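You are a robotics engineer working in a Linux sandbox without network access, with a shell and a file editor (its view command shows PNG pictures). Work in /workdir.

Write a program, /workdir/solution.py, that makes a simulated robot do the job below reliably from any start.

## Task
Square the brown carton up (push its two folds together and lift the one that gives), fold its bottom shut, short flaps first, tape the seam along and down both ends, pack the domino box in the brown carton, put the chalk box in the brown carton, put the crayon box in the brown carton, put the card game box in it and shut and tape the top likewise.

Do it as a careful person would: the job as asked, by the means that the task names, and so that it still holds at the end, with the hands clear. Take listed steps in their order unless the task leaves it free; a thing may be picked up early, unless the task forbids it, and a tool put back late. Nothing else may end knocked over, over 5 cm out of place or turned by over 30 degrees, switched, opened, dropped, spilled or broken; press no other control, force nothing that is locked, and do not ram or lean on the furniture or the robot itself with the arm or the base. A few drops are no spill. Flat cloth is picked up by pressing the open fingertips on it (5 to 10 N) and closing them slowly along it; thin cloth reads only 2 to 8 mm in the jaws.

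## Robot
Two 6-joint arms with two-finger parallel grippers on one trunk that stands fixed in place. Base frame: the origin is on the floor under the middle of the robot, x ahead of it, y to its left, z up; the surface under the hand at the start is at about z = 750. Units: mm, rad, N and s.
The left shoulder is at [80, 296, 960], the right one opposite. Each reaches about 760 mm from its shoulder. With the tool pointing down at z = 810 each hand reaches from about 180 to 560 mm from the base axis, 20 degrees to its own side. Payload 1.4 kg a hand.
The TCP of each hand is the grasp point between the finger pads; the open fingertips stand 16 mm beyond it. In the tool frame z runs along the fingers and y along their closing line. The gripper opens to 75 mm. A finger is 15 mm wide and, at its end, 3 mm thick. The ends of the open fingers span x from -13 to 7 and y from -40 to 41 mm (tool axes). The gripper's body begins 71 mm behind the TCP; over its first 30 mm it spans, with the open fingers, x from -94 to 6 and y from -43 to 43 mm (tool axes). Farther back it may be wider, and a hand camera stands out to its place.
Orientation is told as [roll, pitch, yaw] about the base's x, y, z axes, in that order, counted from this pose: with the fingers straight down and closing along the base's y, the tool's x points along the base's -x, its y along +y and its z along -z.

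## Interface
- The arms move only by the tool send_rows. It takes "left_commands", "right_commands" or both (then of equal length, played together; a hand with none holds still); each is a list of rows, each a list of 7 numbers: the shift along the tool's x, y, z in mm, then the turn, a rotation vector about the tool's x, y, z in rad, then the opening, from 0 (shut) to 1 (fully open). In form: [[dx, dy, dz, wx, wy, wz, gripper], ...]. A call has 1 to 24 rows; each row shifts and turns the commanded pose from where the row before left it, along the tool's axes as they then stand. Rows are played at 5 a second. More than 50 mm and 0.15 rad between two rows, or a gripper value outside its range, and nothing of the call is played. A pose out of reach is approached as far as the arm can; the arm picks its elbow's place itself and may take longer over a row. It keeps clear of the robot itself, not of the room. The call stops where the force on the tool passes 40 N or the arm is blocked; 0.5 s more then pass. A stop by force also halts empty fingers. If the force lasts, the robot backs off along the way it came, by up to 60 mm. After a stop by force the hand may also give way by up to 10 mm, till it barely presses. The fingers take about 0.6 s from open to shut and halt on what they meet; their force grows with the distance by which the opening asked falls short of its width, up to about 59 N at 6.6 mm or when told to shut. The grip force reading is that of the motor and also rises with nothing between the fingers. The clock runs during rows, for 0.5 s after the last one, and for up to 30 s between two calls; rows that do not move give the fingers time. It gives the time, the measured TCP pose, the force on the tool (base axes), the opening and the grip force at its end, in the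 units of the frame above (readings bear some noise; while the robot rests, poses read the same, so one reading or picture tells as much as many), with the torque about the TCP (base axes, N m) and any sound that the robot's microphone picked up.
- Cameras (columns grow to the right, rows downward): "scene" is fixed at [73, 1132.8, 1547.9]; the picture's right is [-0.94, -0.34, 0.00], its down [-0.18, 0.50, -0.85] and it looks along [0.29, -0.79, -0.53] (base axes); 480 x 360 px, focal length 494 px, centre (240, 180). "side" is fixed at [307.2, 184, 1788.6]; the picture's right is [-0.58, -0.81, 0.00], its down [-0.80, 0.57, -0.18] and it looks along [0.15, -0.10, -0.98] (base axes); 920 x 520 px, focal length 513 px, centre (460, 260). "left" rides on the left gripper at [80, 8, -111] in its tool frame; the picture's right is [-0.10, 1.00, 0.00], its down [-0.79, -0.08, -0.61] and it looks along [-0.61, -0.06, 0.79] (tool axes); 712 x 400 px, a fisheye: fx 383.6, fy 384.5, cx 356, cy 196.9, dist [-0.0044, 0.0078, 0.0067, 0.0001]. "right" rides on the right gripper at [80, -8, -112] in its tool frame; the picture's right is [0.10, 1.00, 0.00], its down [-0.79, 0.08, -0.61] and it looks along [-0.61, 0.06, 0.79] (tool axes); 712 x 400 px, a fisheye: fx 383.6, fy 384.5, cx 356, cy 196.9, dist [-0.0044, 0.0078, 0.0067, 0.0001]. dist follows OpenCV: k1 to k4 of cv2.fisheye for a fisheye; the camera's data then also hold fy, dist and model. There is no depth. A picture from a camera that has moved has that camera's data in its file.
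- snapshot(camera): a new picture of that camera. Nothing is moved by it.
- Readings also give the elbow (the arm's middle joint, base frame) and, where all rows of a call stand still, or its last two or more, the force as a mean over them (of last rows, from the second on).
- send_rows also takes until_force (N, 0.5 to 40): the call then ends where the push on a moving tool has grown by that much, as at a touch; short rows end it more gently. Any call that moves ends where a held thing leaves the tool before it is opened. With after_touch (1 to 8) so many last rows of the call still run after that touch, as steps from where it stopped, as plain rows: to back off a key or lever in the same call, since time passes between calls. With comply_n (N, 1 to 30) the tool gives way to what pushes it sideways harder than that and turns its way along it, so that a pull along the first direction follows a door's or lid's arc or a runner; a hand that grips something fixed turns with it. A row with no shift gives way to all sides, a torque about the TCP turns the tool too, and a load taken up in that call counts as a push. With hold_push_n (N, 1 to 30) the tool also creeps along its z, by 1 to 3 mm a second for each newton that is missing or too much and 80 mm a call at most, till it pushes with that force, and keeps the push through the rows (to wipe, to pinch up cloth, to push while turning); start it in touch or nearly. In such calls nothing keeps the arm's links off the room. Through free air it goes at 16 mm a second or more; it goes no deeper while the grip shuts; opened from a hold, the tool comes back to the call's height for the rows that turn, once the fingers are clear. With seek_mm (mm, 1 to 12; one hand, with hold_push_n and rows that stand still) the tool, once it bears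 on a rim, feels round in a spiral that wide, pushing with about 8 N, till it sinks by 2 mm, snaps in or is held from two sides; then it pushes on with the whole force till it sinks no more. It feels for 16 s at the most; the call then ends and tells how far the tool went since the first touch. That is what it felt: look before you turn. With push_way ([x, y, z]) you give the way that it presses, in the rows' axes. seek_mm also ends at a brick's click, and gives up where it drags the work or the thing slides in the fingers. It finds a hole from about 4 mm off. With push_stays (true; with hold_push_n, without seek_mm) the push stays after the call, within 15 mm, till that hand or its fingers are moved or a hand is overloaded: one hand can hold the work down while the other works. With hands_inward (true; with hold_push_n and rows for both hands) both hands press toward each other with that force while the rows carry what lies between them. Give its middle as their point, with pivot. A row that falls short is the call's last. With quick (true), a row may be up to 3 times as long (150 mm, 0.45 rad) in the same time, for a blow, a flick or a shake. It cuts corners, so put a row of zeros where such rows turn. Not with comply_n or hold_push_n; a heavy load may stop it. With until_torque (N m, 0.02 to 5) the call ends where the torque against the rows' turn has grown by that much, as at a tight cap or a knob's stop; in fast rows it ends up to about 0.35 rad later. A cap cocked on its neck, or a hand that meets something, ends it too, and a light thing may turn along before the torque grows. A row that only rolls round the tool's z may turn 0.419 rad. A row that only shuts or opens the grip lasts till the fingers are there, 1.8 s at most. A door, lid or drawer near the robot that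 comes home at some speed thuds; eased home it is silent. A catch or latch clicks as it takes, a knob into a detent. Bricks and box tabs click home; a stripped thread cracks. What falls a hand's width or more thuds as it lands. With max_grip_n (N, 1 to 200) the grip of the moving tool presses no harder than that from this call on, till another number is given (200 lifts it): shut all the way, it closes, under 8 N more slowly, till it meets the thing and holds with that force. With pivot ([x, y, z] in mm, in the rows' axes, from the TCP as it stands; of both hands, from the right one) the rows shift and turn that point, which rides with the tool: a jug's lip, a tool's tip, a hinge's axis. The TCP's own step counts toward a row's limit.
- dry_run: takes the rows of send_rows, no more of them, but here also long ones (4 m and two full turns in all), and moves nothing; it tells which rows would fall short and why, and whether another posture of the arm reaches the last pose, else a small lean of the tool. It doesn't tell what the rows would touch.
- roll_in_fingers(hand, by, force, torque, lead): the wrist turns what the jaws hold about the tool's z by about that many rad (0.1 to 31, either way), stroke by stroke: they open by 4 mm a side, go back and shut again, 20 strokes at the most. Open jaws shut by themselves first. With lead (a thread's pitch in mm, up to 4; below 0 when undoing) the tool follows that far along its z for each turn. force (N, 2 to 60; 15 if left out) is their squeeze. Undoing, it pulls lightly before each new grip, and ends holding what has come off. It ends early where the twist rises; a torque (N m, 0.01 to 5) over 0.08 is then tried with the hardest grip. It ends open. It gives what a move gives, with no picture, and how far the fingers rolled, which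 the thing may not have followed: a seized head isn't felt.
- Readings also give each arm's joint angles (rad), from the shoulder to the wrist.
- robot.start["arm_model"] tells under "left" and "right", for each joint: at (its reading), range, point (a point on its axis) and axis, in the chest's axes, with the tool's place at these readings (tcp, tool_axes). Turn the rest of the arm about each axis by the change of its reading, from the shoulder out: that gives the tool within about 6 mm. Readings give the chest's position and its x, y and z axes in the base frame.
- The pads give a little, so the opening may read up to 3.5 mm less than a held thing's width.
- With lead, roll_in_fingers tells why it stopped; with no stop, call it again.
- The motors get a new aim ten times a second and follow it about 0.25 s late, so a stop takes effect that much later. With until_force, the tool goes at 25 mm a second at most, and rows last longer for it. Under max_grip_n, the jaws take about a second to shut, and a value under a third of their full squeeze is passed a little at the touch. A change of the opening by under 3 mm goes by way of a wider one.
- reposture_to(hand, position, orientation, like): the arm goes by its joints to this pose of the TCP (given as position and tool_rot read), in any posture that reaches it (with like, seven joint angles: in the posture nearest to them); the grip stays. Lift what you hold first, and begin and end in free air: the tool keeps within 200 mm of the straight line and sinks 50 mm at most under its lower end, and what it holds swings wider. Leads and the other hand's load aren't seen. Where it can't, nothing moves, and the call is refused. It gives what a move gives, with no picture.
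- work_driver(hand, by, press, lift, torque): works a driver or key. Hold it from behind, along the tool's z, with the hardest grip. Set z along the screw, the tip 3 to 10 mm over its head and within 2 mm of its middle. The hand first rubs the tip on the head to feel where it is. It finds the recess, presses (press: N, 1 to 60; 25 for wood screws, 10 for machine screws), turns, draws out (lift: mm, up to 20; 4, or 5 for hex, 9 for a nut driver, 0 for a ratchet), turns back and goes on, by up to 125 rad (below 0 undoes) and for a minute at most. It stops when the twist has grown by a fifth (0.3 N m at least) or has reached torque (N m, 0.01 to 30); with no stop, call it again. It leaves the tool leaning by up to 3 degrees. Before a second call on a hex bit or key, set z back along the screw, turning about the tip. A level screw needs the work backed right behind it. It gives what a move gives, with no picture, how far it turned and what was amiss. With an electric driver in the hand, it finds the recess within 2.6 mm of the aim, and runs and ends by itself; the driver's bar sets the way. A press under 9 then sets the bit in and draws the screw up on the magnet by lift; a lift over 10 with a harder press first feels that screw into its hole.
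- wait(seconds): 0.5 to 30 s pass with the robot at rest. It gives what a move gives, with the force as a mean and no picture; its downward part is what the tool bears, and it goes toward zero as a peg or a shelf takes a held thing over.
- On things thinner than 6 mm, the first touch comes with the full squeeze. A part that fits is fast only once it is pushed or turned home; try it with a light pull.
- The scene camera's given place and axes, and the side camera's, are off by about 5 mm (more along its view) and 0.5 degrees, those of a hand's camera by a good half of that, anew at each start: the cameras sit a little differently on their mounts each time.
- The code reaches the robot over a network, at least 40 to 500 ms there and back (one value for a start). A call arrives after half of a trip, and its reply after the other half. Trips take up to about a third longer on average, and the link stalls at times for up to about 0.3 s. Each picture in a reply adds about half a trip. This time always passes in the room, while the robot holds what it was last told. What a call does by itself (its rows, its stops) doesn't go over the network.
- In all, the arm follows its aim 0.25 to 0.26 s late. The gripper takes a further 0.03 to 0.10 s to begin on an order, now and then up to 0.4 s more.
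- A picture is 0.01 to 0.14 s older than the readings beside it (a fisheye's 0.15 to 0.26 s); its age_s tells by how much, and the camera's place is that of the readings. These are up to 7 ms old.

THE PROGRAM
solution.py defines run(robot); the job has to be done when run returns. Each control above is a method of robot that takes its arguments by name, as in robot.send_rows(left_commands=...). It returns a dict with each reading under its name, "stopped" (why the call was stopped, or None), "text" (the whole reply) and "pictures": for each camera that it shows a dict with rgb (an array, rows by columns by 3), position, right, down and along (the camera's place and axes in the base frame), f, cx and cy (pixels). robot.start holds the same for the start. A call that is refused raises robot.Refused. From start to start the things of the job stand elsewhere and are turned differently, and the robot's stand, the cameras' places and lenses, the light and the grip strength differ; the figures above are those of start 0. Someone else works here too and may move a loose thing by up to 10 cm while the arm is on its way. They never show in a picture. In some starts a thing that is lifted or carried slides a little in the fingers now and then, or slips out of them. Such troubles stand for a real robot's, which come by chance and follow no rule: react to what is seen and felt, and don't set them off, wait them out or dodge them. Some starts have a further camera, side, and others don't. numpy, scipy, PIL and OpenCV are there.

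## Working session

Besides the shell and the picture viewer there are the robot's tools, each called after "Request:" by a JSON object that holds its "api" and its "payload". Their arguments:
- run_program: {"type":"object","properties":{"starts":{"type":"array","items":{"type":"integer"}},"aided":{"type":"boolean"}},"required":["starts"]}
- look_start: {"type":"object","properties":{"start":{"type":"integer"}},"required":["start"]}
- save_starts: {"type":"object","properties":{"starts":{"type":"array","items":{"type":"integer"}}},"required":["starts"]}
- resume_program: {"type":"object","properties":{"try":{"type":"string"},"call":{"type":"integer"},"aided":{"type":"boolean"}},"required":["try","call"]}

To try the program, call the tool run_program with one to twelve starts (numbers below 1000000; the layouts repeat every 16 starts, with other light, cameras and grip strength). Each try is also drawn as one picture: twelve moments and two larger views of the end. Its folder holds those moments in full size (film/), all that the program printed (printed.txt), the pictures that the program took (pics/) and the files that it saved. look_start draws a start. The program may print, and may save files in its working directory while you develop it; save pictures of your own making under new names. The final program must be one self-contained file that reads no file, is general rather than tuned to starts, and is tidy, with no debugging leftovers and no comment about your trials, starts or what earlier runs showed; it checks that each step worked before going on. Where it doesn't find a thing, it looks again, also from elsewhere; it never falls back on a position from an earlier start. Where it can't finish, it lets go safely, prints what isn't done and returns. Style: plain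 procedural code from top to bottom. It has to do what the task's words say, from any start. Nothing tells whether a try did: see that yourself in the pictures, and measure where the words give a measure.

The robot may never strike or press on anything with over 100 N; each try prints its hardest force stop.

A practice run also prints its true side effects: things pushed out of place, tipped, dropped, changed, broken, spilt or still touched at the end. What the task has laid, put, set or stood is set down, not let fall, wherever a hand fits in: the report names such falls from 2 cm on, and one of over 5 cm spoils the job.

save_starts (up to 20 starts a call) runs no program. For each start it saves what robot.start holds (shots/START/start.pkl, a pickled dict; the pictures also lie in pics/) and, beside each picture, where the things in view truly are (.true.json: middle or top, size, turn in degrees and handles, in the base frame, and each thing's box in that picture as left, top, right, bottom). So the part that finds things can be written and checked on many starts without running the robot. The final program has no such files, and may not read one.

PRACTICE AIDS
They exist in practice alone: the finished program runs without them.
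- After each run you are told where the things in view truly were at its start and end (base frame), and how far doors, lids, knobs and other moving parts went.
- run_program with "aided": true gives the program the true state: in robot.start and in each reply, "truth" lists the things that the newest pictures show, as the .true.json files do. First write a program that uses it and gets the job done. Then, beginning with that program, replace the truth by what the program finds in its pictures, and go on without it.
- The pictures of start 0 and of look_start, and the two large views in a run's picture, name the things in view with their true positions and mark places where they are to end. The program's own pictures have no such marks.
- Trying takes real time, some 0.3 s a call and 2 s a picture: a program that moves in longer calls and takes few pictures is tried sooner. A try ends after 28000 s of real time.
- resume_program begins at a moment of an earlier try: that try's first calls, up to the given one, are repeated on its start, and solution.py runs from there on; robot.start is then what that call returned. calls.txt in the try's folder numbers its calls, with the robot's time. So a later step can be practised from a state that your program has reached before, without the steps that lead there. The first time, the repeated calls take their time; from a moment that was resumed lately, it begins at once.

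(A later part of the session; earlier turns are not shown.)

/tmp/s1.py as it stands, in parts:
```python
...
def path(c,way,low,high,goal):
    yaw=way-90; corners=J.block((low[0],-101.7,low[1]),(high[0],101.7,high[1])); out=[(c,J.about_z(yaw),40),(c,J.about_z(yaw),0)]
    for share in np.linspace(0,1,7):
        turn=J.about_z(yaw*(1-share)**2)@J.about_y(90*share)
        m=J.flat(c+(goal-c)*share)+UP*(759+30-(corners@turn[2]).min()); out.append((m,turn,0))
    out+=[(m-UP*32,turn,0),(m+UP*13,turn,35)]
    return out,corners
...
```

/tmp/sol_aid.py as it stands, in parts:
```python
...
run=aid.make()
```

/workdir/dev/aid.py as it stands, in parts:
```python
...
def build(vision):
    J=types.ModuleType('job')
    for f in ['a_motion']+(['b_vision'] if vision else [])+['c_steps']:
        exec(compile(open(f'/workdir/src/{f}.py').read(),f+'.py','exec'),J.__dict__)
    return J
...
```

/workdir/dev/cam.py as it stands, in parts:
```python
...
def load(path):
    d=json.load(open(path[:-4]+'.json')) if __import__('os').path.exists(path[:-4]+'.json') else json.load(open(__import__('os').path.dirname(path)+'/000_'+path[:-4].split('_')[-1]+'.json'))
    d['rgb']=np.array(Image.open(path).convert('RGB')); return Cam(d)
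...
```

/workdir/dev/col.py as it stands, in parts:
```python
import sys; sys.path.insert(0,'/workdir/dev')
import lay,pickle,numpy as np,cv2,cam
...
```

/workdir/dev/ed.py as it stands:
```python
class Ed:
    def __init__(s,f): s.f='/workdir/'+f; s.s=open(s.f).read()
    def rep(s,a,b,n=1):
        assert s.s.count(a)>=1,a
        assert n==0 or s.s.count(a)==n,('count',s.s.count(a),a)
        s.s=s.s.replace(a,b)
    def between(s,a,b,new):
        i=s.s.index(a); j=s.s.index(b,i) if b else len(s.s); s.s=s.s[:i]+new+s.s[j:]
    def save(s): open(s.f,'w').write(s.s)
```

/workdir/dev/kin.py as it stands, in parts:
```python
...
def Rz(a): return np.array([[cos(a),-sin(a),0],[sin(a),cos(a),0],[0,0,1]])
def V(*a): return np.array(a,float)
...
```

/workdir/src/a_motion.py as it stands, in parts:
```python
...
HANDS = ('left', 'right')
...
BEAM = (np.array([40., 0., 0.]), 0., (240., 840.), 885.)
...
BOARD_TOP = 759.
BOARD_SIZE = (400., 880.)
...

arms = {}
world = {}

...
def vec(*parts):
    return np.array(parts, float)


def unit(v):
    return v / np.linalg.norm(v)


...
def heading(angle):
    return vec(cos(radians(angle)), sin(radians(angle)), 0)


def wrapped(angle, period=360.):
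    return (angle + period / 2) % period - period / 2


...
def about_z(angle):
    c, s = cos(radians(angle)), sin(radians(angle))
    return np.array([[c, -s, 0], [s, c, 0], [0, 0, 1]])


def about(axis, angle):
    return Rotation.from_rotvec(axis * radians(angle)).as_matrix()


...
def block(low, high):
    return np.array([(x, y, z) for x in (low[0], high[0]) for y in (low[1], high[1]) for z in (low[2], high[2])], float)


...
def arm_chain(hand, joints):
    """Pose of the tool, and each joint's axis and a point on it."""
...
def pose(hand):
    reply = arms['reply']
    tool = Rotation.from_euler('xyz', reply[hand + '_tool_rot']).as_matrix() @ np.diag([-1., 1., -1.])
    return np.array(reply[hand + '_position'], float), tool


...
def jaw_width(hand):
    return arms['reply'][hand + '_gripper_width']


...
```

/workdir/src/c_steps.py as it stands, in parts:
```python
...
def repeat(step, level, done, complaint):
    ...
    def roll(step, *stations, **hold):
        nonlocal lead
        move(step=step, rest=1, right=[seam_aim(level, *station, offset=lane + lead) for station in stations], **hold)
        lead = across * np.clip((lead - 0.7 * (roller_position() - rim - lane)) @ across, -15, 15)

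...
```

```bash
cd /workdir; cat > src/b_vision.py <<'E'
# ---------------------------------------------------------------- pictures

def project(view, points):
    """The pixels at which points appear."""
    local = (points - view['position']) @ view['axes']
    aside = np.hypot(local[..., 0], local[..., 1]) + 1e-9
    angle = np.arctan2(aside, local[..., 2])
    if view['dist'] is None:
        radius = np.tan(np.minimum(angle, 1.3))
    else:
        radius = angle * np.polyval([*view['dist'][::-1], 1], np.minimum(angle, 1.3) ** 2)
    return local[..., :2] * (radius / aside)[..., None] * view['focal'] + view['centre']


def sample(image, pixels):
    """An image's values at pixels; 0 outside it."""
    grid = pixels.reshape(-1, pixels.shape[-2], 2).astype(np.float32)
    values = cv2.remap(image, grid[..., 0], grid[..., 1], cv2.INTER_LINEAR)
    return values.reshape(pixels.shape[:-1] + image.shape[2:])


def robot_parts(camera):
    """Clouds of points, each round a part of the robot that may hide something from a camera."""
    parts = [block((-80, -420, 835), (160, 420, BEAM[3]))] if camera not in HANDS else []
    for hand in HANDS:
        position, tool = pose(hand)
        inner = jaw_width(hand) / 2 - 1
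        pieces = [vec(1, side, 1) * np.vstack([block((-13, inner, 17), (7, inner + 4, 17)), block((-94, inner, -60), (8, inner + 13, -71))])
                  for side in (1, -1)] + [block((-96, -45, -71), (8, 45, -101))]
        if camera != hand:
            pieces += [block((-80, -40, -100), (-5, 40, -270)), block((0, -18, -100), (100, 18, -138))]
            joints = [point for _, point in arm_chain(hand, arms['reply'][hand + '_joint angles'])[2]]
            parts += [np.vstack([a + LINK, b + LINK]) for a, b in zip(joints[:4], joints[1:5])]
        parts += [position + piece @ tool.T for piece in pieces]
    return parts


def as_view(camera, picture):
    """A picture with its colours balanced on grey things, and the mask of what the robot leaves in sight."""
    turn, _, back = np.linalg.svd(np.column_stack([picture[key] for key in ('right', 'down', 'along')]))
    view = {'name': camera, 'position': vec(*picture['position']), 'axes': turn @ back, 'error': np.zeros(6),
            'focal': vec(picture['f'], picture.get('fy', picture['f'])), 'centre': vec(picture['cx'], picture['cy']) - 0.5,
            'dist': picture['dist'] if picture.get('model') == 'fisheye' else None}
    view['nominal'] = view['position'], view['axes']
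    rgb = cv2.GaussianBlur(picture['rgb'].astype(np.float32), (0, 0), 0.8) + 4
    grey = rgb[(np.ptp(rgb, axis=2) < 0.22 * rgb.mean(axis=2)) & (abs(rgb.mean(axis=2) - 75) < 45)]
    if len(grey) > 500:
        rgb *= np.median(grey.mean(axis=1, keepdims=True) / grey, axis=0)
    channels = rgb @ CHANNELS.T.astype(np.float32)
    view['chroma'] = channels[..., 1:] / channels[..., :1]
    light = cv2.GaussianBlur(channels[..., 0], (0, 0), 2)[..., None]
    view['slopes'] = [cv2.Sobel(channels, -1, x, y, scale=1 / 8) / light for x, y in ((1, 0), (0, 1))]
    hidden = np.zeros(rgb.shape[:2], np.uint8)
    for part in robot_parts(camera):
        cloud = (part[:, None] + (part[None] - part[:, None]) * np.linspace(0, 0.5, 4)[:, None, None, None]).reshape(-1, 3)
        rays = cloud - view['position']
        cloud = cloud[rays @ view['axes'][:, 2] > 0.3 * np.linalg.norm(rays, axis=1)]
        if len(cloud) > 2:
            cv2.fillConvexPoly(hidden, cv2.convexHull(project(view, cloud).astype(np.int32)), 1)
    hidden[[0, -1]], hidden[:, [0, -1]] = 1, 1
    view['clear'] = 1 - cv2.dilate(hidden, np.ones((7, 7), np.uint8)).astype(np.float32)
    return view
E
python - <<'E'
import sys; sys.path.insert(0,'/workdir/dev')
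from ed import Ed
e=Ed('/workdir/src/a_motion.py')
e.rep('''arms = {}
''','''# Brightness, warmth (red against blue) and greenness of a colour.
CHANNELS = np.array([[1, 1, 1], [1, 0, -1], [-0.577, 1.154, -0.577]])
LINK = 45 * np.vstack([np.eye(3), -np.eye(3), np.array(list(product((-0.6, 0.6), repeat=3)))])

arms = {}
''')
e.save()
E
cat > dev/vh.py <<'E'
"""vision harness"""
import sys,pickle,glob,types,copy,time
sys.path.insert(0,'/workdir/dev')
import numpy as np,cv2,aid,lay,steps,lib
from kin import *
J=aid.build(True)
RUNS=sorted(f.split('/')[-2] for f in glob.glob('/workdir/runs/*/looks.pkl'))
_c={}
def looks(run):
    if run not in _c:
        _c.clear(); _c[run]=pickle.load(open(f'/workdir/runs/{run}/looks.pkl','rb'))
    return _c[run]
def board(run): return V(*lay.BOARD[int(run.split('start')[1])%16],0)
class Rob:
    def __init__(s,l): s.l=l; s.start={'pictures':l['pics']}
    def snapshot(s,camera): return {**s.l['reply'],'pictures':{camera:s.l['pics'][camera]}}
    def wait(s,seconds): return s.l['reply']
def enter(l):
    J.arms.update(robot=Rob(l),reply=l['reply'],heard='',held={'left':[],'right':[]},load={'left':None,'right':None})
    J.world.clear(); J.world.update(copy.deepcopy(l['world']))
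def views(l,cams=None):
    enter(l); return [J.as_view(c,p) for c,p in l['pics'].items() if not cams or c in cams]
class TT:
    def __init__(s,l): s.l=l
    def T(s): return s.l['truth']
def cpose(l): return steps.cpose(TT(l))
def tile(ims,path='/workdir/v/a.png',W=1500):
    w=max(i.shape[1] for i in ims); h=max(i.shape[0] for i in ims); n=max(1,min(len(ims),W//w)); O=np.zeros((h*((len(ims)+n-1)//n),w*n,3),np.uint8)
    for k,i in enumerate(ims): O[k//n*h:k//n*h+i.shape[0],k%n*w:k%n*w+i.shape[1]]=i
    cv2.imwrite(path,O)
def bgr(l,v): return l['pics'][v['name']]['rgb'][...,::-1].copy()
def wire(im,v,faces,col=(255,0,255)):
    for f in faces:
        for a,b in zip(f,np.roll(f,1,0)):
            uv=J.project(v,np.linspace(a,b,12))
            if np.abs(uv).max()<3000: cv2.polylines(im,[np.round(uv*16).astype(np.int32)],False,col,1,cv2.LINE_AA,4)
    return im
E
python - <<'E'
import sys; sys.path.insert(0,'/workdir/dev')
from vh import *
ims=[]
for run,i,cams in(('049_start16',0,None),('049_start16',9,['left']),('049_start25',0,['scene']),('049_start16',26,None),('049_start14',0,['scene'])):
    l=looks(run)[i]
    for v in views(l,cams):
        im=bgr(l,v); im[v['clear']<.5]=im[v['clear']<.5]*0.7+V(70,0,0); ims.append(cv2.resize(im,None,fx=.77,fy=.77) if v['name']=='side' else im)
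tile(ims)
E
```

```text
Traceback (most recent call last):
  File "<stdin>", line 3, in <module>
  File "/workdir/dev/ed.py", line 2, in __init__
    def __init__(s,f): s.f='/workdir/'+f; s.s=open(s.f).read()
                                              ~~~~^^^^^
FileNotFoundError: [Errno 2] No such file or directory: '/workdir//workdir/src/a_motion.py'
Traceback (most recent call last):
  File "<stdin>", line 6, in <module>
  File "/workdir/dev/vh.py", line 22, in views
    enter(l); return [J.as_view(c,p) for c,p in l['pics'].items() if not cams or c in cams]
                      ~~~~~~~~~^^^^^
  File "b_vision.py", line 49, in as_view
NameError: name 'CHANNELS' is not defined
```

View /workdir/v/a.png

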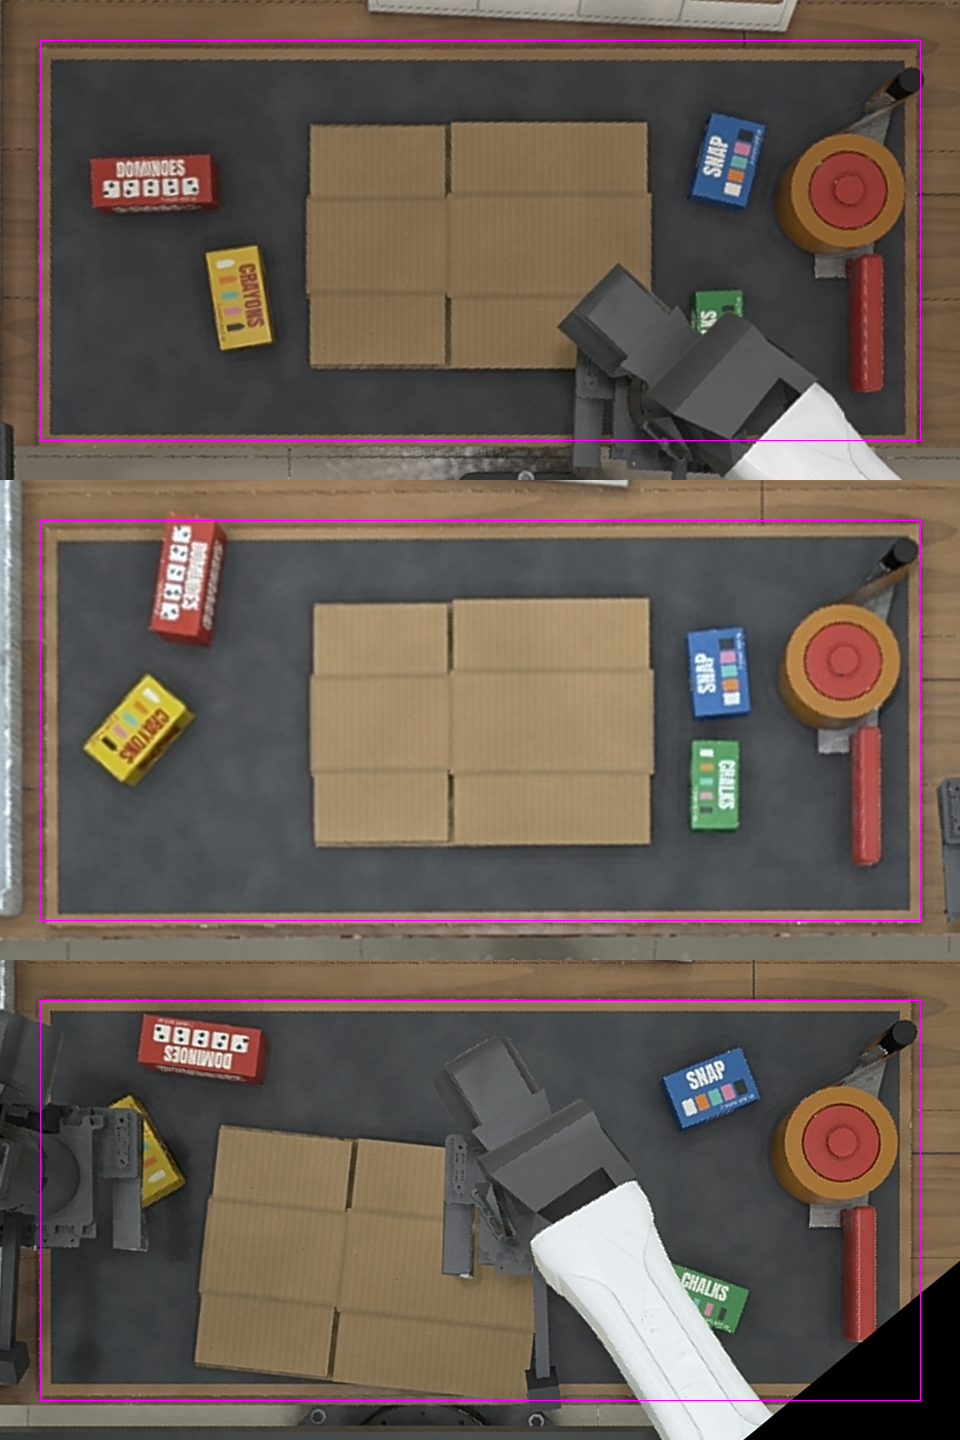

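```bash
cd /workdir; cat dev/ed.py; python - <<'E'
import sys; sys.path.insert(0,'/workdir/dev')
from ed import Ed
e=Ed('src/a_motion.py')
e.rep('''arms = {}
''','''# Brightness, warmth (red against blue) and greenness of a colour.
CHANNELS = np.array([[1, 1, 1], [1, 0, -1], [-0.577, 1.154, -0.577]])
LINK = 45 * np.vstack([np.eye(3), -np.eye(3), np.array(list(product((-0.6, 0.6), repeat=3)))])

arms = {}
''')
e.save()
E
cat > dev/t1.py <<'E'
from vh import *
ims=[]
for run,i,cams in(('049_start16',0,None),('049_start16',9,['left']),('049_start25',0,['scene']),('049_start16',26,None),('049_start14',0,['scene'])):
    l=looks(run)[i]
    for v in views(l,cams):
        im=bgr(l,v); im[v['clear']<.5]=im[v['clear']<.5]*0.7+V(70,0,0); ims.append(cv2.resize(im,None,fx=.77,fy=.77) if v['name']=='side' else im)
tile(ims)
E
python dev/t1.py
```

```text
class Ed:
    def __init__(s,f): s.f='/workdir/'+f; s.s=open(s.f).read()
    def rep(s,a,b,n=1):
        assert s.s.count(a)>=1,a
        assert n==0 or s.s.count(a)==n,('count',s.s.count(a),a)
        s.s=s.s.replace(a,b)
    def between(s,a,b,new):
        i=s.s.index(a); j=s.s.index(b,i) if b else len(s.s); s.s=s.s[:i]+new+s.s[j:]
    def save(s): open(s.f,'w').write(s.s)
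```

View /workdir/v/a.png

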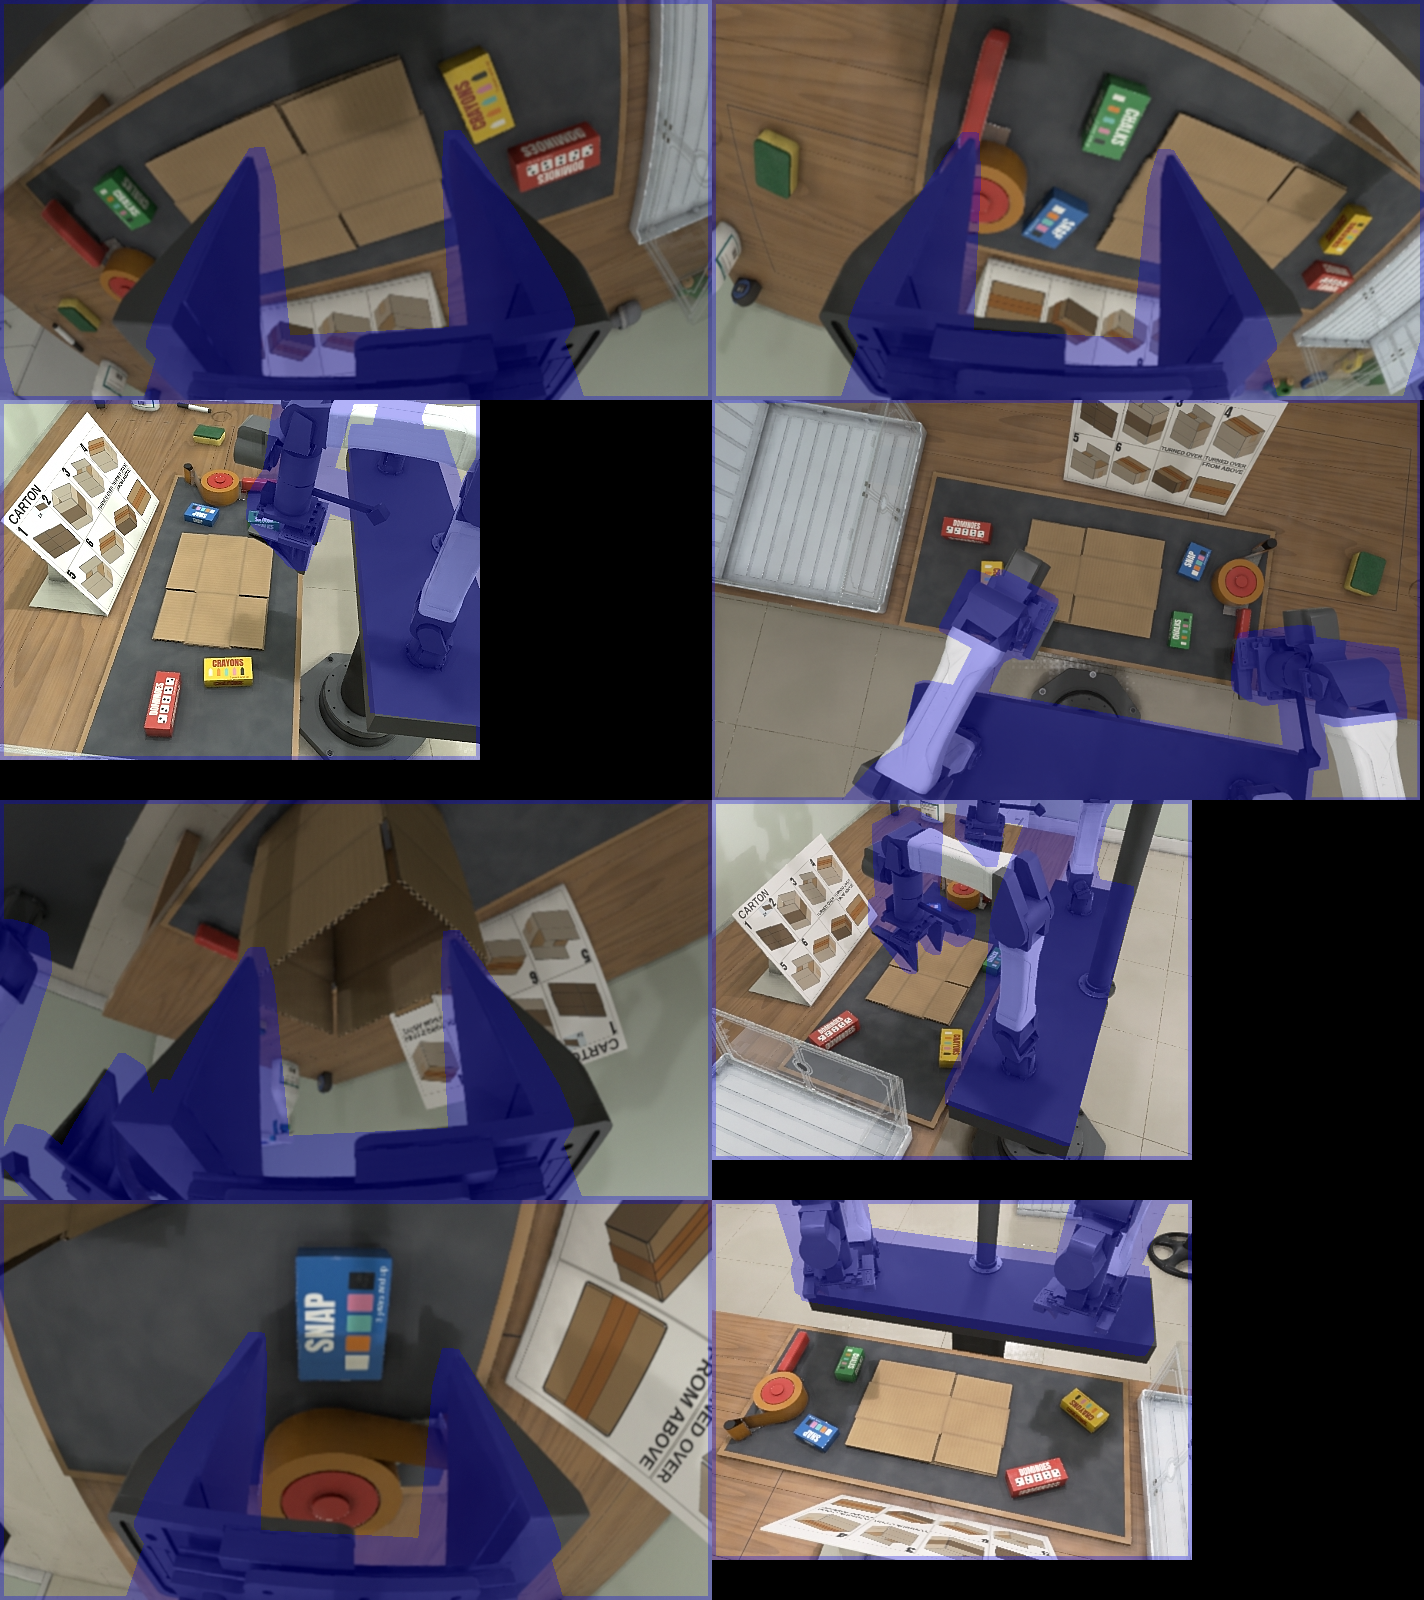

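```bash
cd /workdir; python - <<'E'
import sys; sys.path.insert(0,'/workdir/dev')
from ed import Ed
e=Ed('src/b_vision.py')
e.between('def robot_parts','def as_view','''def robot_parts(camera):
    """Clouds of points, each round a part of the robot that may hide something from a camera."""
    parts = [block((-80, -425, 820), (160, 425, BEAM[3]))] if camera not in HANDS else []
    for hand in HANDS:
        position, tool = pose(hand)
        inner = jaw_width(hand) / 2
        finger = np.vstack([block((-13, inner, 16), (7, inner + 4, 16)), block((-94, inner + 3, -58), (8, inner + 27, -71))])
        pieces = [finger, finger * vec(1, -1, 1), block((-96, -52, -71), (8, 52, -101))]
        if camera != hand:
            pieces += [block((-80, -40, -100), (-5, 40, -270)), block((-140, -36, -125), (-44, 36, -205)),
                       block((0, -18, -100), (100, 18, -138))]
            hinges = arm_chain(hand, arms['reply'][hand + '_joint angles'])[2]
            shoulder, elbow, fore = (point for _, point in hinges[1:4])
            crook = elbow + about(hinges[2][0], -76) @ unit(fore - elbow) * 60
            parts += [np.vstack([point + LINK for point in link]) for link in ((shoulder, elbow), (elbow, crook, fore))]
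        parts += [position + piece @ tool.T for piece in pieces]
    return parts


''')
e.s+='''

def corrected(view, error):
    """The view from a camera that is shifted and turned a little from its given place."""
    position, turn = view['nominal']
    return {**view, 'error': error, 'position': position + error[:3],
            'axes': Rotation.from_rotvec(np.radians(error[3:])).as_matrix() @ turn}


def likeness(view, colour):
    """For each pixel, from 0 to 1, how well it has a colour."""
    hue, tolerance, weakest = COLOURS[colour]
    strength = np.linalg.norm(view['chroma'], axis=2)
    miss = abs(wrapped(np.degrees(np.arctan2(view['chroma'][..., 1], view['chroma'][..., 0])) - hue))
    return np.clip((strength - weakest) / 0.04 + 0.5, 0, 1) * np.clip((tolerance - miss) / 8 + 0.5, 0, 1)


# ---------------------------------------------------------------- fitting shapes to pictures
# A shape is an array of faces, each a parallelogram given by its four corners.

def placed(faces, x, y, yaw):
    return vec(x, y, 0) + faces @ about_z(yaw).T


def spread_over(faces, spacing):
    """Points all over a shape."""
    points = []
    for a, b, _, d in faces:
        u, v = ((np.arange(count) + 0.5) / count for count in (int(np.linalg.norm(end - a) / spacing) + 1 for end in (b, d)))
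        points.append((a + u[:, None, None] * (b - a) + v[:, None] * (d - a)).reshape(-1, 3))
    return np.vstack(points)


def lead_of(faces, origin, points):
    """How far before each point a shape cuts the line of sight to it; -inf where the line misses."""
    corner, a, b = faces[:, 0], faces[:, 1] - faces[:, 0], faces[:, 3] - faces[:, 0]
    normal = np.cross(a, b)
    rays = points - origin
    share = ((corner - origin) * normal).sum(axis=1) / (rays @ normal.T + 1e-9)
    hits = origin + share[..., None] * rays[:, None] - corner
    scale = (normal ** 2).sum(axis=1, keepdims=True)
    inside = [abs((hits * dual / scale).sum(axis=2) - 0.5) < 0.5 for dual in (np.cross(b, normal), np.cross(normal, a))]
    return np.where(inside[0] & inside[1] & (share > 0), 1 - share, -np.inf).max(axis=1) * np.linalg.norm(rays, axis=1)


def edge_marks(faces, spacing):
    """Marks along a shape's edges, each as the numbers of the edge's two corners and a share of the way."""
    corners, done, marks = faces.reshape(-1, 3), set(), []
    for first in range(len(corners)):
        second = first - first % 4 + (first + 1) % 4
        middle = tuple(np.round(corners[first] + corners[second]))
        count = int(np.linalg.norm(corners[second] - corners[first]) / spacing + 0.7) * (middle not in done)
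        done.add(middle)
        marks += [(first, second, (k + 0.5) / count) for k in range(count)]
    return np.array(marks)


def marked(faces, marks):
    """The points at marks, and the ways along their edges."""
    a, b = (faces.reshape(-1, 3)[marks[:, k].astype(int)] for k in (0, 1))
    return a + (b - a) * marks[:, 2:], (b - a) / np.linalg.norm(b - a, axis=1, keepdims=True)


def match_edges(view, faces, marks, colour, reach, screen):
    """Look within reach across a shape's visible edges for the edges in a picture.

    Gives the marks in sight, and for each the pixel found, the picture's normal in mm a pixel, and how clear the edge is.
    """
    points, ways = marked(faces, marks)
    across = np.cross(ways, points - view['position'])
    slant = np.linalg.norm(across, axis=1) / np.linalg.norm(points - view['position'], axis=1)
    across /= np.linalg.norm(across, axis=1, keepdims=True) + 1e-9
    sides = [np.isfinite(lead_of(faces, view['position'], points + across * step)) * 1. for step in (2, -2)]
    inward = sides[0] - sides[1]
    pixels = project(view, points)
    seen = (lead_of(screen, view['position'], points) < 5) & (sample(view['clear'], pixels) > 0.9) & (slant > 0.25)
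    if colour != 'cardboard':
        seen &= inward != 0
    if not seen.any():
        return marks[seen], np.zeros((0, 2)), np.zeros((0, 2)), np.zeros(0)
    points, ways, across, inward, pixels = (part[seen] for part in (points, ways, across, inward, pixels))
    along = project(view, points + ways) - pixels
    normal = along[:, ::-1] * vec(1, -1) / np.linalg.norm(along, axis=1, keepdims=True)
    scale = ((project(view, points + across) - pixels) * normal).sum(axis=1, keepdims=True)
    offsets = np.linspace(-reach, reach, 41)
    probes = pixels[:, None] + (normal * scale)[:, None] * offsets[:, None]
    slope = sum(sample(view['slopes'][k], probes + along[:, None] * step) * (normal * np.sign(scale))[:, None, k, None]
                for k in (0, 1) for step in (-3, 0, 3)) / 3
    if colour == 'cardboard':
        strength = np.hypot(slope[..., 0] * 0.3, slope[..., 1])
    else:
        strength = slope[..., 1:] @ heading(EDGE_HUES[colour])[:2] * inward[:, None]
    strength = strength * sample(view['clear'], probes)
    peaks = np.pad((strength[:, 1:-1] >= strength[:, :-2]) & (strength[:, 1:-1] >= strength[:, 2:]), ((0, 0), (1, 1)))
    clearness = np.maximum(0, 1 - 0.006 / np.maximum(strength, 1e-6)) * peaks
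    best = np.arange(len(points)), (clearness * np.exp(-(offsets / reach) ** 2 / 2)).argmax(axis=1)
    return marks[seen], probes[best], normal / scale, clearness[best]


def fit(views, parts, guess, spread, reaches):
    """Adjust some numbers, and the cameras' places, until shapes lie on their edges in the pictures.

    parts(numbers) gives (shape, colour, spacing of marks) for each thing; spread tells how far the guess may be off.
    """
    count = len(guess)
    state = np.concatenate([guess] + [view['error'] for view in views])
    prior = np.concatenate([guess, np.zeros(6 * len(views))])
    spreads = np.concatenate([spread] + [CAMERA_SPREAD[view['name'] in HANDS] for view in views])
    marks = [edge_marks(faces, spacing) for faces, _, spacing in parts(guess)]

    def scene(state):
        return parts(state[:count]), [corrected(view, error) for view, error in zip(views, state[count:].reshape(-1, 6))]

    def misses(state):
        things, cameras = scene(state)
        return np.concatenate([((project(camera, marked(faces, found[0])[0]) - found[1]) * found[2]).sum(axis=1)
                               for ((faces, _, _), camera), found in zip(product(things, cameras), matches)])

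    for reach in reaches:
        things, cameras = scene(state)
        screen = np.vstack([faces for faces, _, _ in things] + [world['screen']])
        matches = [match_edges(camera, faces, spots, colour, reach, screen)
                   for (faces, colour, _), spots in zip(things, marks) for camera in cameras]
        clearness = np.concatenate([found[3] for found in matches])
        miss = misses(state)
        slopes = np.array([(misses(state + step * 0.01) - miss) / 0.01 for step in np.diag(spreads)]).T
        change, offset = np.zeros(len(state)), (state - prior) / spreads
        for width in np.linspace(0.6, 0.2, 6) * max(reach, 6):
            weights = clearness / (1 + ((miss + slopes @ change) / width) ** 2) ** 2 / 16
            change = -np.linalg.solve(slopes.T * weights @ slopes + np.eye(len(state)), slopes.T * weights @ miss + offset)
        state = state + change * spreads
    views[:] = scene(state)[1]
    good = (clearness > 0.3) & (abs(misses(state)) < 2.5)
    first = len(good) - sum(len(found[0]) for found in matches[-len(views):])
    return state[:count], good[first:].sum() / (len(good) - first + 10)


def search(views, maps, points, weights, xs, ys, yaws):
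    """The score, place and yaw, out of a grid, at which points fall best on the views' maps."""
    places = np.array([(x, y, 0) for x in xs for y in ys])
    best = (-np.inf,)
    for yaw in yaws:
        cloud = places[:, None] + points @ about_z(yaw).T
        scores = sum(sample(image * view['clear'], project(view, cloud)) @ weights for view, image in zip(views, maps))
        best = max(best, (scores.max() / abs(weights).sum(), *places[scores.argmax(), :2], yaw))
    return best


def around(middle, reach, step):
    return middle + np.arange(-reach, reach + 1, step)


# ---------------------------------------------------------------- the board

def mat_faces(room=0.):
    x, y = np.array(BOARD_SIZE) / 2 - 12 + room
    return np.array([[(x, y, BOARD_TOP), (-x, y, BOARD_TOP), (-x, -y, BOARD_TOP), (x, -y, BOARD_TOP)]])


def mat_part():
    centre, yaw = world['board']
    return placed(mat_faces(), *centre[:2], yaw), 'mat', 20


def find_board(views):
    """Find the dark mat in its wooden frame; it shows, from then on, how far each camera is off."""
    rings = [marked(mat_faces(room), edge_marks(mat_faces(), 50))[0] for room in (-22, 22)]
    maps = [cv2.blur(1 - 2 * np.clip((view['chroma'][..., 0] - 0.03) / 0.05, 0, 1), (5, 5)) for view in views]
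    _, *place = search(views, maps, np.vstack(rings), np.repeat([1., -1.], len(rings[0])),
                       around(450, 160, 10), around(0, 240, 10), around(0, 12, 3))
    (x, y, yaw), support = fit(views, lambda place: [(placed(mat_faces(), *place), 'mat', 20)], place, (30, 30, 5), (28, 18, 10, 6))
    world['board'] = vec(x, y, 0), yaw
    return support
'''
e.save()
e=Ed('src/a_motion.py')
e.rep('''LINK = 45''','''# Hue, its tolerance, and the least strength of a colour.
COLOURS = {'cardboard': (0, 30, 0.085), 'tape': (0, 20, 0.25), 'red': (-30, 17, 0.2),
           'domino box': (-30, 17, 0.18), 'chalk box': (95, 35, 0.1), 'crayon box': (22, 15, 0.25), 'card game box': (185, 30, 0.1)}
EDGE_HUES = {'mat': 180, **{colour: hue for colour, (hue, _, _) in COLOURS.items()}}
# How far a fixed camera and a hand's camera may be off, in place and in turn.
CAMERA_SPREAD = np.repeat([[4., 0.4], [4., 1.5]], 3, axis=1)
LINK = 45''')
e.save()
E
cat > dev/t2.py <<'E'
from vh import *
E=[]
for run in RUNS:
    L=looks(run)
    if not L or L[0]['tag']!='survey': continue
    l=L[0]; V_=views(l,sys.argv[1:]); J.world['screen']=np.zeros((0,4,3)); t=time.time()
    s=J.find_board(V_); c,y=J.world['board']; E.append([*(c-board(run))[:2],y])
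    print(run,np.array(E[-1]),f'{s:.2f} {time.time()-t:.1f}s',*[v['error'] for v in V_[:3]])
print(np.mean(E,0),np.std(E,0))
E
python dev/t2.py
```

```text
Traceback (most recent call last):
  File "/workdir/dev/t2.py", line 7, in <module>
    s=J.find_board(V_); c,y=J.world['board']; E.append([*(c-board(run))[:2],y])
  File "b_vision.py", line 236, in find_board
  File "b_vision.py", line 173, in fit
ValueError: all the input arrays must have same number of dimensions, but the array at index 0 has 1 dimension(s) and the array at index 1 has 3 dimension(s)
```

```bash
cd /workdir; sed -i "s/CAMERA_SPREAD\[view\['name'\] in HANDS\]/CAMERA_SPREAD[int(view['name'] in HANDS)]/" src/b_vision.py; python dev/t2.py; python dev/t2.py left right | tail -1;  python dev/t2.py scene side | tail -1; python dev/t2.py left right scene | tail -1
```

```text
037_start14 [-6.4  3.7  0.1] 0.86 0.3s [ 0.6  0.2  2.  -0.1 -2.4  0.1] [-1.  -0.1 -0.1 -1.3  1.1  3.9] [ 3.8 -0.9  4.2 -0.4  0.1  0.1]
037_start9 [ 3.2 -4.5 -0.3] 0.78 0.3s [ 0.1 -0.2 -2.2 -0.2  1.8  3.1] [-0.6 -1.6  1.3 -1.  -0.3  0.1] [ 1.6  0.9  2.6  0.6 -0.4 -0. ]
040_start0 [ 5.3 -2.2 -0. ] 0.88 0.3s [-1.   1.3  2.2  0.3 -0.2  1.3] [-0.9 -1.5  1.2  0.3  0.6 -2.3] [ 1.  -1.7  1.2 -0.4 -0.2  0.3]
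040_start14 [-6.4  3.7  0.1] 0.86 0.3s [ 0.6  0.3  2.  -0.1 -2.4  0.1] [-1.  -0.1 -0.1 -1.3  1.1  3.9] [ 3.8 -0.9  4.1 -0.4  0.1  0.1]
040_start3 [-0.8 -0.4 -0. ] 0.84 0.3s [-1.2  0.2  2.1  0.3 -2.5 -1.2] [ 1.3  2.  -1.3 -1.3 -2.2  1.7] [-1.7  0.   2.   0.2  0.1  0.2]
040_start5 [ 6.4  1.7 -0.6] 0.77 0.3s [-1.9  2.   2.2 -1.2  1.3  1.1] [ 0.1 -0.9  2.4 -0.7 -1.3  2.6] [ 1.  -0.3 -2.4 -0.3 -0.1 -0.2]
040_start7 [-3.2  6.6  0.2] 0.68 0.3s [ 0.8 -1.   0.4 -0.7 -1.4 -0.5] [-0.6  0.2  0.6  2.4 -0.9 -0.9] [ 1.9  1.2  3.1  0.3  0.2 -0.2]
040_start9 [ 3.1 -4.4 -0.3] 0.78 0.3s [ 0.1 -0.2 -2.3 -0.2  1.8  3. ] [-0.6 -1.6  1.3 -1.  -0.3  0.1] [ 1.6  0.9  2.5  0.6 -0.4 -0. ]
041_start0 [ 5.1 -2.  -0. ] 0.88 0.3s [-0.9  1.3  2.1  0.3 -0.1  1.5] [-0.9 -1.5  1.2  0.4  0.6 -2.4] [ 1.  -1.6  1.2 -0.4 -0.2  0.3]
041_start14 [-6.4  3.7  0.1] 0.86 0.3s [ 0.6  0.2  2.  -0.1 -2.4  0.1] [-1.  -0.1 -0.1 -1.3  1.1  3.9] [ 3.8 -0.9  4.1 -0.4  0.1  0.1]
041_start7 [-3.2  6.7  0.2] 0.68 0.3s [ 0.8 -1.   0.2 -0.7 -1.2 -0.4] [-0.6  0.2  0.6  2.4 -0.9 -0.9] [ 2.   1.2  3.1  0.3  0.2 -0.2]
041_start9 [ 3.2 -4.5 -0.3] 0.78 0.3s [ 0.1 -0.2 -2.2 -0.2  1.8  3.1] [-0.6 -1.6  1.3 -1.  -0.3  0.1] [ 1.6  0.9  2.6  0.6 -0.4 -0. ]
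044_start11 [ 4.9 -0.6  0.1] 0.87 0.3s [ 3.  -0.9 -2.8 -0.8  2.2  0.5] [ 0.6 -2.2  0.5  0.6  1.9 -1.1] [-2.1  2.4  1.8 -0.1 -0.1 -0.1]
044_start14 [-6.4  3.7  0.1] 0.86 0.3s [ 0.6  0.2  2.  -0.1 -2.4  0.1] [-1.  -0.1 -0.1 -1.3  1.1  3.9] [ 3.8 -0.9  4.2 -0.4  0.1  0.1]
044_start15 [-0.4 -5.4 -0.2] 0.85 0.3s [-0.9  2.5  2.7  1.1 -0.9 -1.6] [-1.4 -0.7 -1.   0.4  1.9 -0.4] [ 5.4 -1.1  3.3  0.1  0.1  0.3]
044_start16 [-0.5  1.   0.2] 0.90 0.3s [ 0.8  0.6 -1.3  1.3  1.2  1.6] [-1.   0.   0.1  0.6  1.  -2.4] [-0.4 -0.7  4.4 -0.6 -0.1 -0.1]
044_start23 [-2.8  3.7  0.1] 0.74 0.3s [ 1.  -1.   0.5 -0.7 -1.7 -0.5] [-0.   0.4  0.1  2.3 -0.8 -1.1] [ 0.4  1.1  0.2  0.  -0.1  0.1]
044_start25 [ 4.  -7.9 -0.3] 0.80 0.3s [-1.6  0.8 -1.  -0.3  2.4  3.1] [ 0.6  0.1 -0.2 -0.6 -0.9  0.3] [ 2.  -0.4  0.9 -0.1 -0.4  0.2]
048_start11 [ 4.9 -0.5  0.1] 0.87 0.3s [ 3.  -0.9 -2.9 -0.8  2.2  0.5] [ 0.7 -2.1  0.5  0.6  1.9 -1.1] [-2.1  2.4  1.8 -0.1 -0.1 -0.1]
048_start14 [-6.4  3.7  0.1] 0.86 0.3s [ 0.7  0.2  2.  -0.1 -2.4  0.1] [-1.  -0.1 -0.1 -1.3  1.1  3.9] [ 3.7 -0.9  4.1 -0.4  0.1  0.1]
048_start15 [-0.6 -5.3 -0.2] 0.85 0.3s [-0.8  2.4  2.8  1.  -1.  -1.4] [-1.3 -0.6 -0.9  0.4  1.9 -0.4] [ 5.3 -1.1  3.3  0.1  0.1  0.3]
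048_start16 [-0.5  1.   0.2] 0.90 0.3s [ 0.7  0.7 -1.2  1.3  1.2  1.7] [-1.  -0.   0.2  0.5  1.  -2.4] [-0.4 -0.7  4.4 -0.6 -0.1 -0.1]
048_start23 [-2.7  3.7  0.1] 0.75 0.3s [ 1.  -1.   0.6 -0.6 -1.8 -0.6] [-0.   0.4  0.1  2.3 -0.8 -1.2] [ 0.4  1.   0.3  0.  -0.1  0.1]
048_start25 [ 4.  -7.9 -0.3] 0.80 0.3s [-1.6  0.8 -1.  -0.3  2.3  3.1] [ 0.6  0.1 -0.2 -0.6 -0.9  0.3] [ 2.  -0.4  0.9 -0.1 -0.4  0.2]
049_start11 [ 4.9 -0.7  0.1] 0.87 0.4s [ 3.1 -0.7 -2.8 -0.8  2.2  0.6] [ 0.5 -2.1  0.6  0.6  1.9 -1.1] [-2.1  2.4  1.7 -0.1 -0.1 -0.1]
049_start14 [-6.4  3.7  0.1] 0.86 0.4s [ 0.7  0.2  2.  -0.1 -2.4  0.1] [-1.  -0.1 -0.1 -1.3  1.1  3.9] [ 3.7 -0.9  4.1 -0.4  0.1  0.1]
049_start15 [-0.4 -5.2 -0.2] 0.84 0.4s [-0.9  2.4  2.8  1.1 -0.9 -1.4] [-1.5 -0.7 -0.9  0.4  1.9 -0.5] [ 5.4 -1.1  3.3  0.1  0.1  0.3]
049_start16 [-0.5  0.9  0.2] 0.90 0.4s [ 0.8  0.6 -1.3  1.3  1.2  1.7] [-1.   0.   0.2  0.5  1.  -2.4] [-0.4 -0.7  4.4 -0.6 -0.1 -0.1]
049_start23 [-2.8  3.7  0.1] 0.75 0.4s [ 1.  -1.1  0.5 -0.6 -1.7 -0.5] [ 0.   0.5  0.1  2.3 -0.8 -1.1] [ 0.3  1.   0.3  0.  -0.1  0.1]
049_start25 [ 4.2 -8.  -0.3] 0.80 0.4s [-1.8  1.  -0.6 -0.2  2.2  2.9] [ 0.7 -0.  -0.1 -0.6 -0.9  0.3] [ 1.9 -0.4  0.9 -0.1 -0.4  0.2]
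[-0.1 -0.3 -0. ] [4.2 4.3 0.2]
[ 4.  18.4 -0.4] [17.5 47.   1.6]
[ -0.6 -20.8   0. ] [ 4.5 63.8  0.2]
[-1.5 -0.6 -0.1] [5.5 5.2 0.4]
```

```bash
cd /workdir; grep -n -A12 "def true_gun" dev/lib.py; cat > dev/t3.py <<'E'
from vh import *
import cam
# ortho views of the gun from registered cameras
ims=[]
for run,i,cn in(('049_start16',0,'side'),('049_start16',13,'right'),('049_start16',0,'right'),('049_start14',0,'scene')):
    l=looks(run)[i]; vs=views(l); J.world['screen']=np.zeros((0,4,3)); J.world['board']=board(run),0.
    J.fit(vs,lambda _:[J.mat_part()],np.zeros(0),np.zeros(0),(24,14,8,5))
    v=[v for v in vs if v['name']==cn][0]; g=l['alltruth']['red tape gun']; 
    if not ims: print(g)
    hub=np.array(g['centre'])+Rz(radians(g['yaw']))@V(31,7.5,0)
    for z in (795,812):
        xs=np.arange(130,-200,-.5); ys=np.arange(85,-85,-.5); X,Y=np.meshgrid(xs,ys,indexing='ij')
        P=np.stack([X+hub[0],Y+hub[1],X*0+z],-1); im=J.sample(bgr(l,v),J.project(v,P)).copy()
        for k in range(-200,131,20): cv2.line(im,(0,int((130-k)*2)),(340,int((130-k)*2)),(255,255,255) if k==0 or k==10 else (120,120,120),1) if k%20==0 else 0
        for k in range(-80,81,20): cv2.line(im,(int((85-k)*2),0),(int((85-k)*2),660),(255,255,255) if k==0 else (120,120,120),1)
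        ims.append(im)
tile(ims)
E
python dev/t3.py
```

```text
146:def true_gun(g,G0):
147-    c=np.array(g['centre']); hd=np.array(g['handles'][0])
148-    def f(w):
149-        G=Rot.from_rotvec(w).as_matrix()@G0
150-        return np.r_[G@V(-93,-17,0)-(hd-c),1.6*(degrees(acos(np.clip(G[2,2],-1,1)))-g['tilt']),1.6*hypot(*G[:2,0])*degrees(wrap(atan2(G[1,0],G[0,0])-radians(g['yaw']))),0.01*w]
151-    G=Rot.from_rotvec(least_squares(f,np.zeros(3)).x).as_matrix()@G0
152-    return c+G@V(141,-50,-2),G
153-
154-def hold_gun(grip,W=3.7):
155-    LOAD['right']=(W,grip[1].T@(V(-115,55,0)-grip[0]),grip[1].T@(-grip[0]))
156-def gun_path(b,grip,way,n=8):
157-    """way: list of (roller,G[,F])"""
158-    r0,G0=gun_of(*b.des['right'][:2],grip); F0=b.des['right'][3]; out=[]
{'name': 'red tape gun', 'centre': [489.0, -263.0, 788.0], 'size': [307.0, 125.0, 58.0], 'yaw': 0.0, 'tilt': 0, 'foot_top_z': [759.0, 817.0], 'handles': [[396.0, -281.0, 788.0]]}
```

View /workdir/v/a.png

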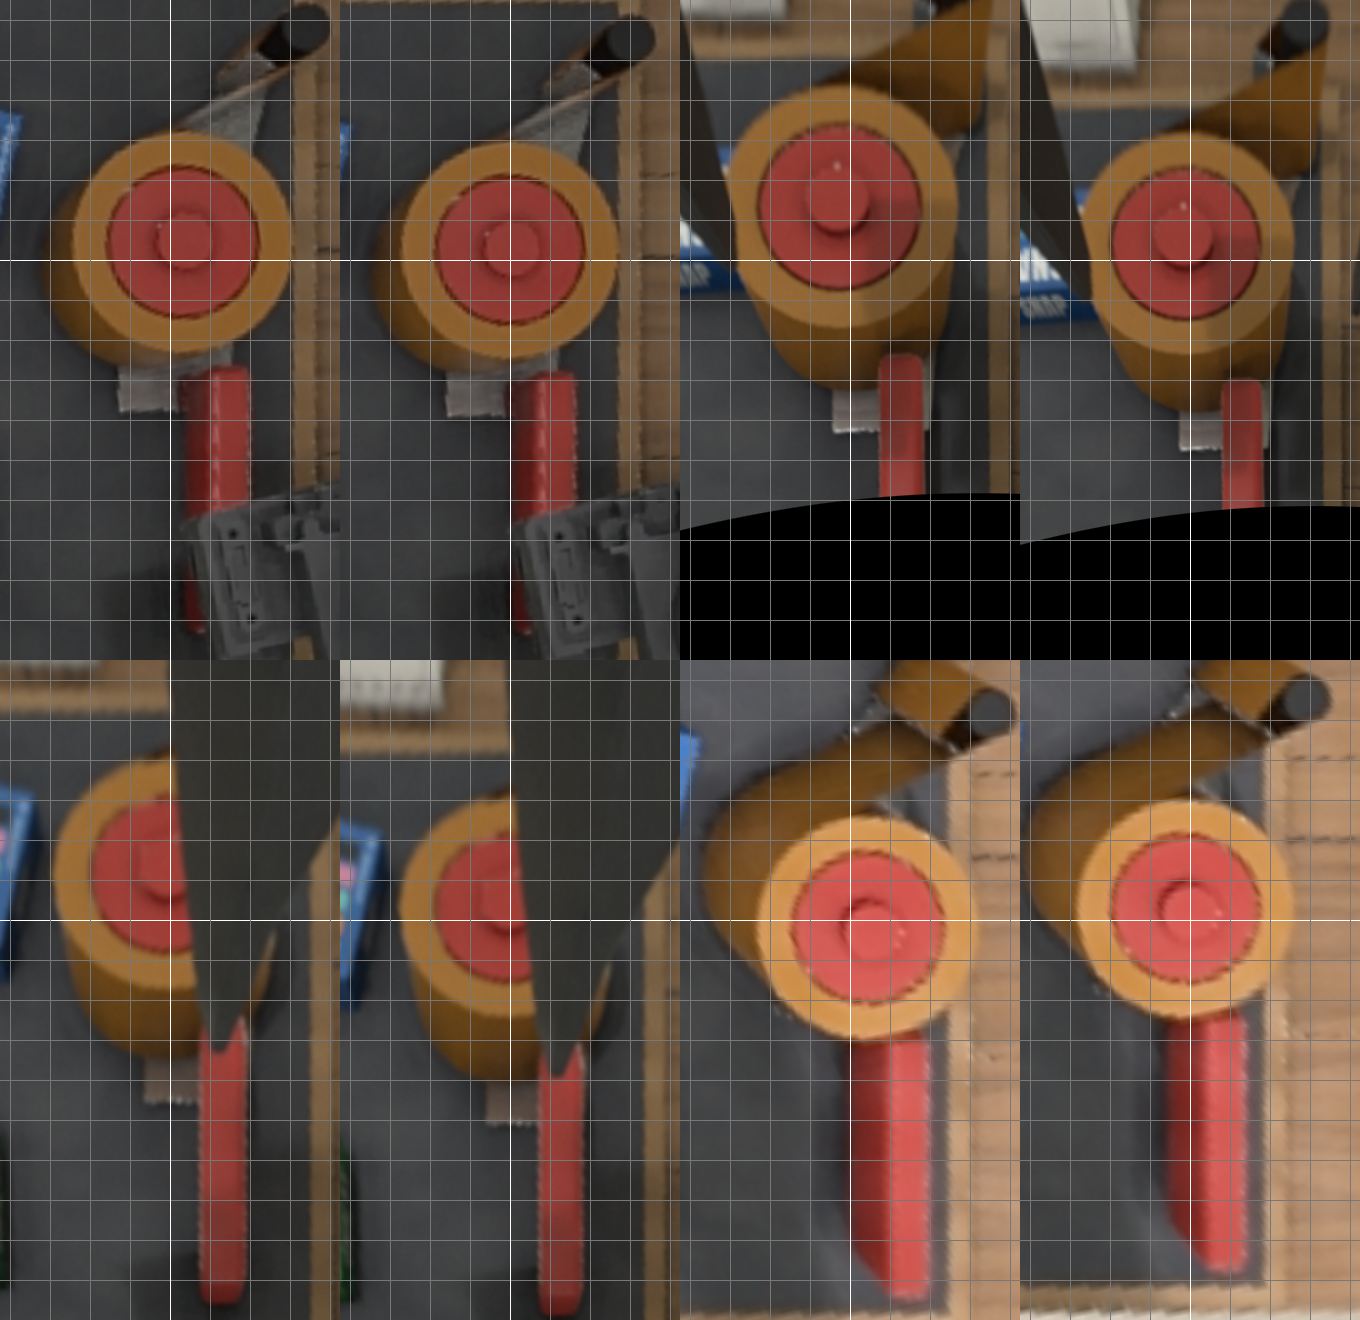

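```bash
cd /workdir; cat > dev/t4.py <<'E'
from vh import *
R={}
for run in RUNS:
    if run[:3] not in('040','049'): continue
    L=looks(run)
    for l in L[:1]+[l for l in L if l['tag'].startswith(('box','gun'))][:3]:
        vs=views(l); J.world['screen']=np.zeros((0,4,3)); J.world['board']=board(run),0.
        J.fit(vs,lambda _:[J.mat_part()],np.zeros(0),np.zeros(0),(24,14,8,5))
        T=l['alltruth']; g=lambda c0,sx,sy,yaw=0:np.array([(x,y,0) for x in np.linspace(-sx,sx,15) for y in np.linspace(-sy,sy,15)])@Rz(radians(yaw)).T+c0
        P={n:g(V(*T[n]['centre'][:2],759+sz[2]),sz[0]/2-5,sz[1]/2-5,T[n]['yaw']) for n,sz in lay.SZ.items() if n in l['truth']}
        if 'red tape gun' in l['truth']:
            G=T['red tape gun']; h=V(*G['centre'][:2],812)+Rz(radians(G['yaw']))@V(37,8.5,0)
            P['hub']=g(h,20,20); P['roll']=np.array([h+J.heading(a)*46 for a in range(0,360,2)]); P['handle']=g(h+Rz(radians(G['yaw']))@V(-125,-26,-8),50,5,G['yaw'])
        if l['tag']=='survey' and int(run.split('start')[1])%16 not in(6,7): P['carton']=g(board(run)+UP*765,100,150); P['mat']=g(board(run)+V(0,405,759),170,10); P['table']=g(board(run)+V(240,-400,750),20,50)
        for v in vs:
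            for n,p in P.items():
                px=J.project(v,p); ok=J.sample(v['clear'],px)>.9
                if ok.mean()<.8: continue
                c=J.sample(v['chroma'],px)[ok]; s=np.linalg.norm(c,axis=1)
                if n in lay.SZ: c=c[s>np.percentile(s,55)]
                c=np.median(c,0); R.setdefault(n,[]).append((degrees(atan2(c[1],c[0])),100*hypot(*c)))
for n,r in R.items():
    r=np.array(r); r[:,0]=(r[:,0]+90)%360-90; print(f'{n:14s}',len(r),np.percentile(r[:,0],[0,5,50,95,100]),np.percentile(r[:,1],[0,5,50,95,100]))
E
python dev/t4.py
```

```text
Traceback (most recent call last):
  File "/workdir/dev/t4.py", line 14, in <module>
    if l['tag']=='survey' and int(run.split('start')[1])%16 not in(6,7): P['carton']=g(board(run)+UP*765,100,150); P['mat']=g(board(run)+V(0,405,759),170,10); P['table']=g(board(run)+V(240,-400,750),20,50)
                                                                                                  ^^
NameError: name 'UP' is not defined. Did you mean: 'P'?
```

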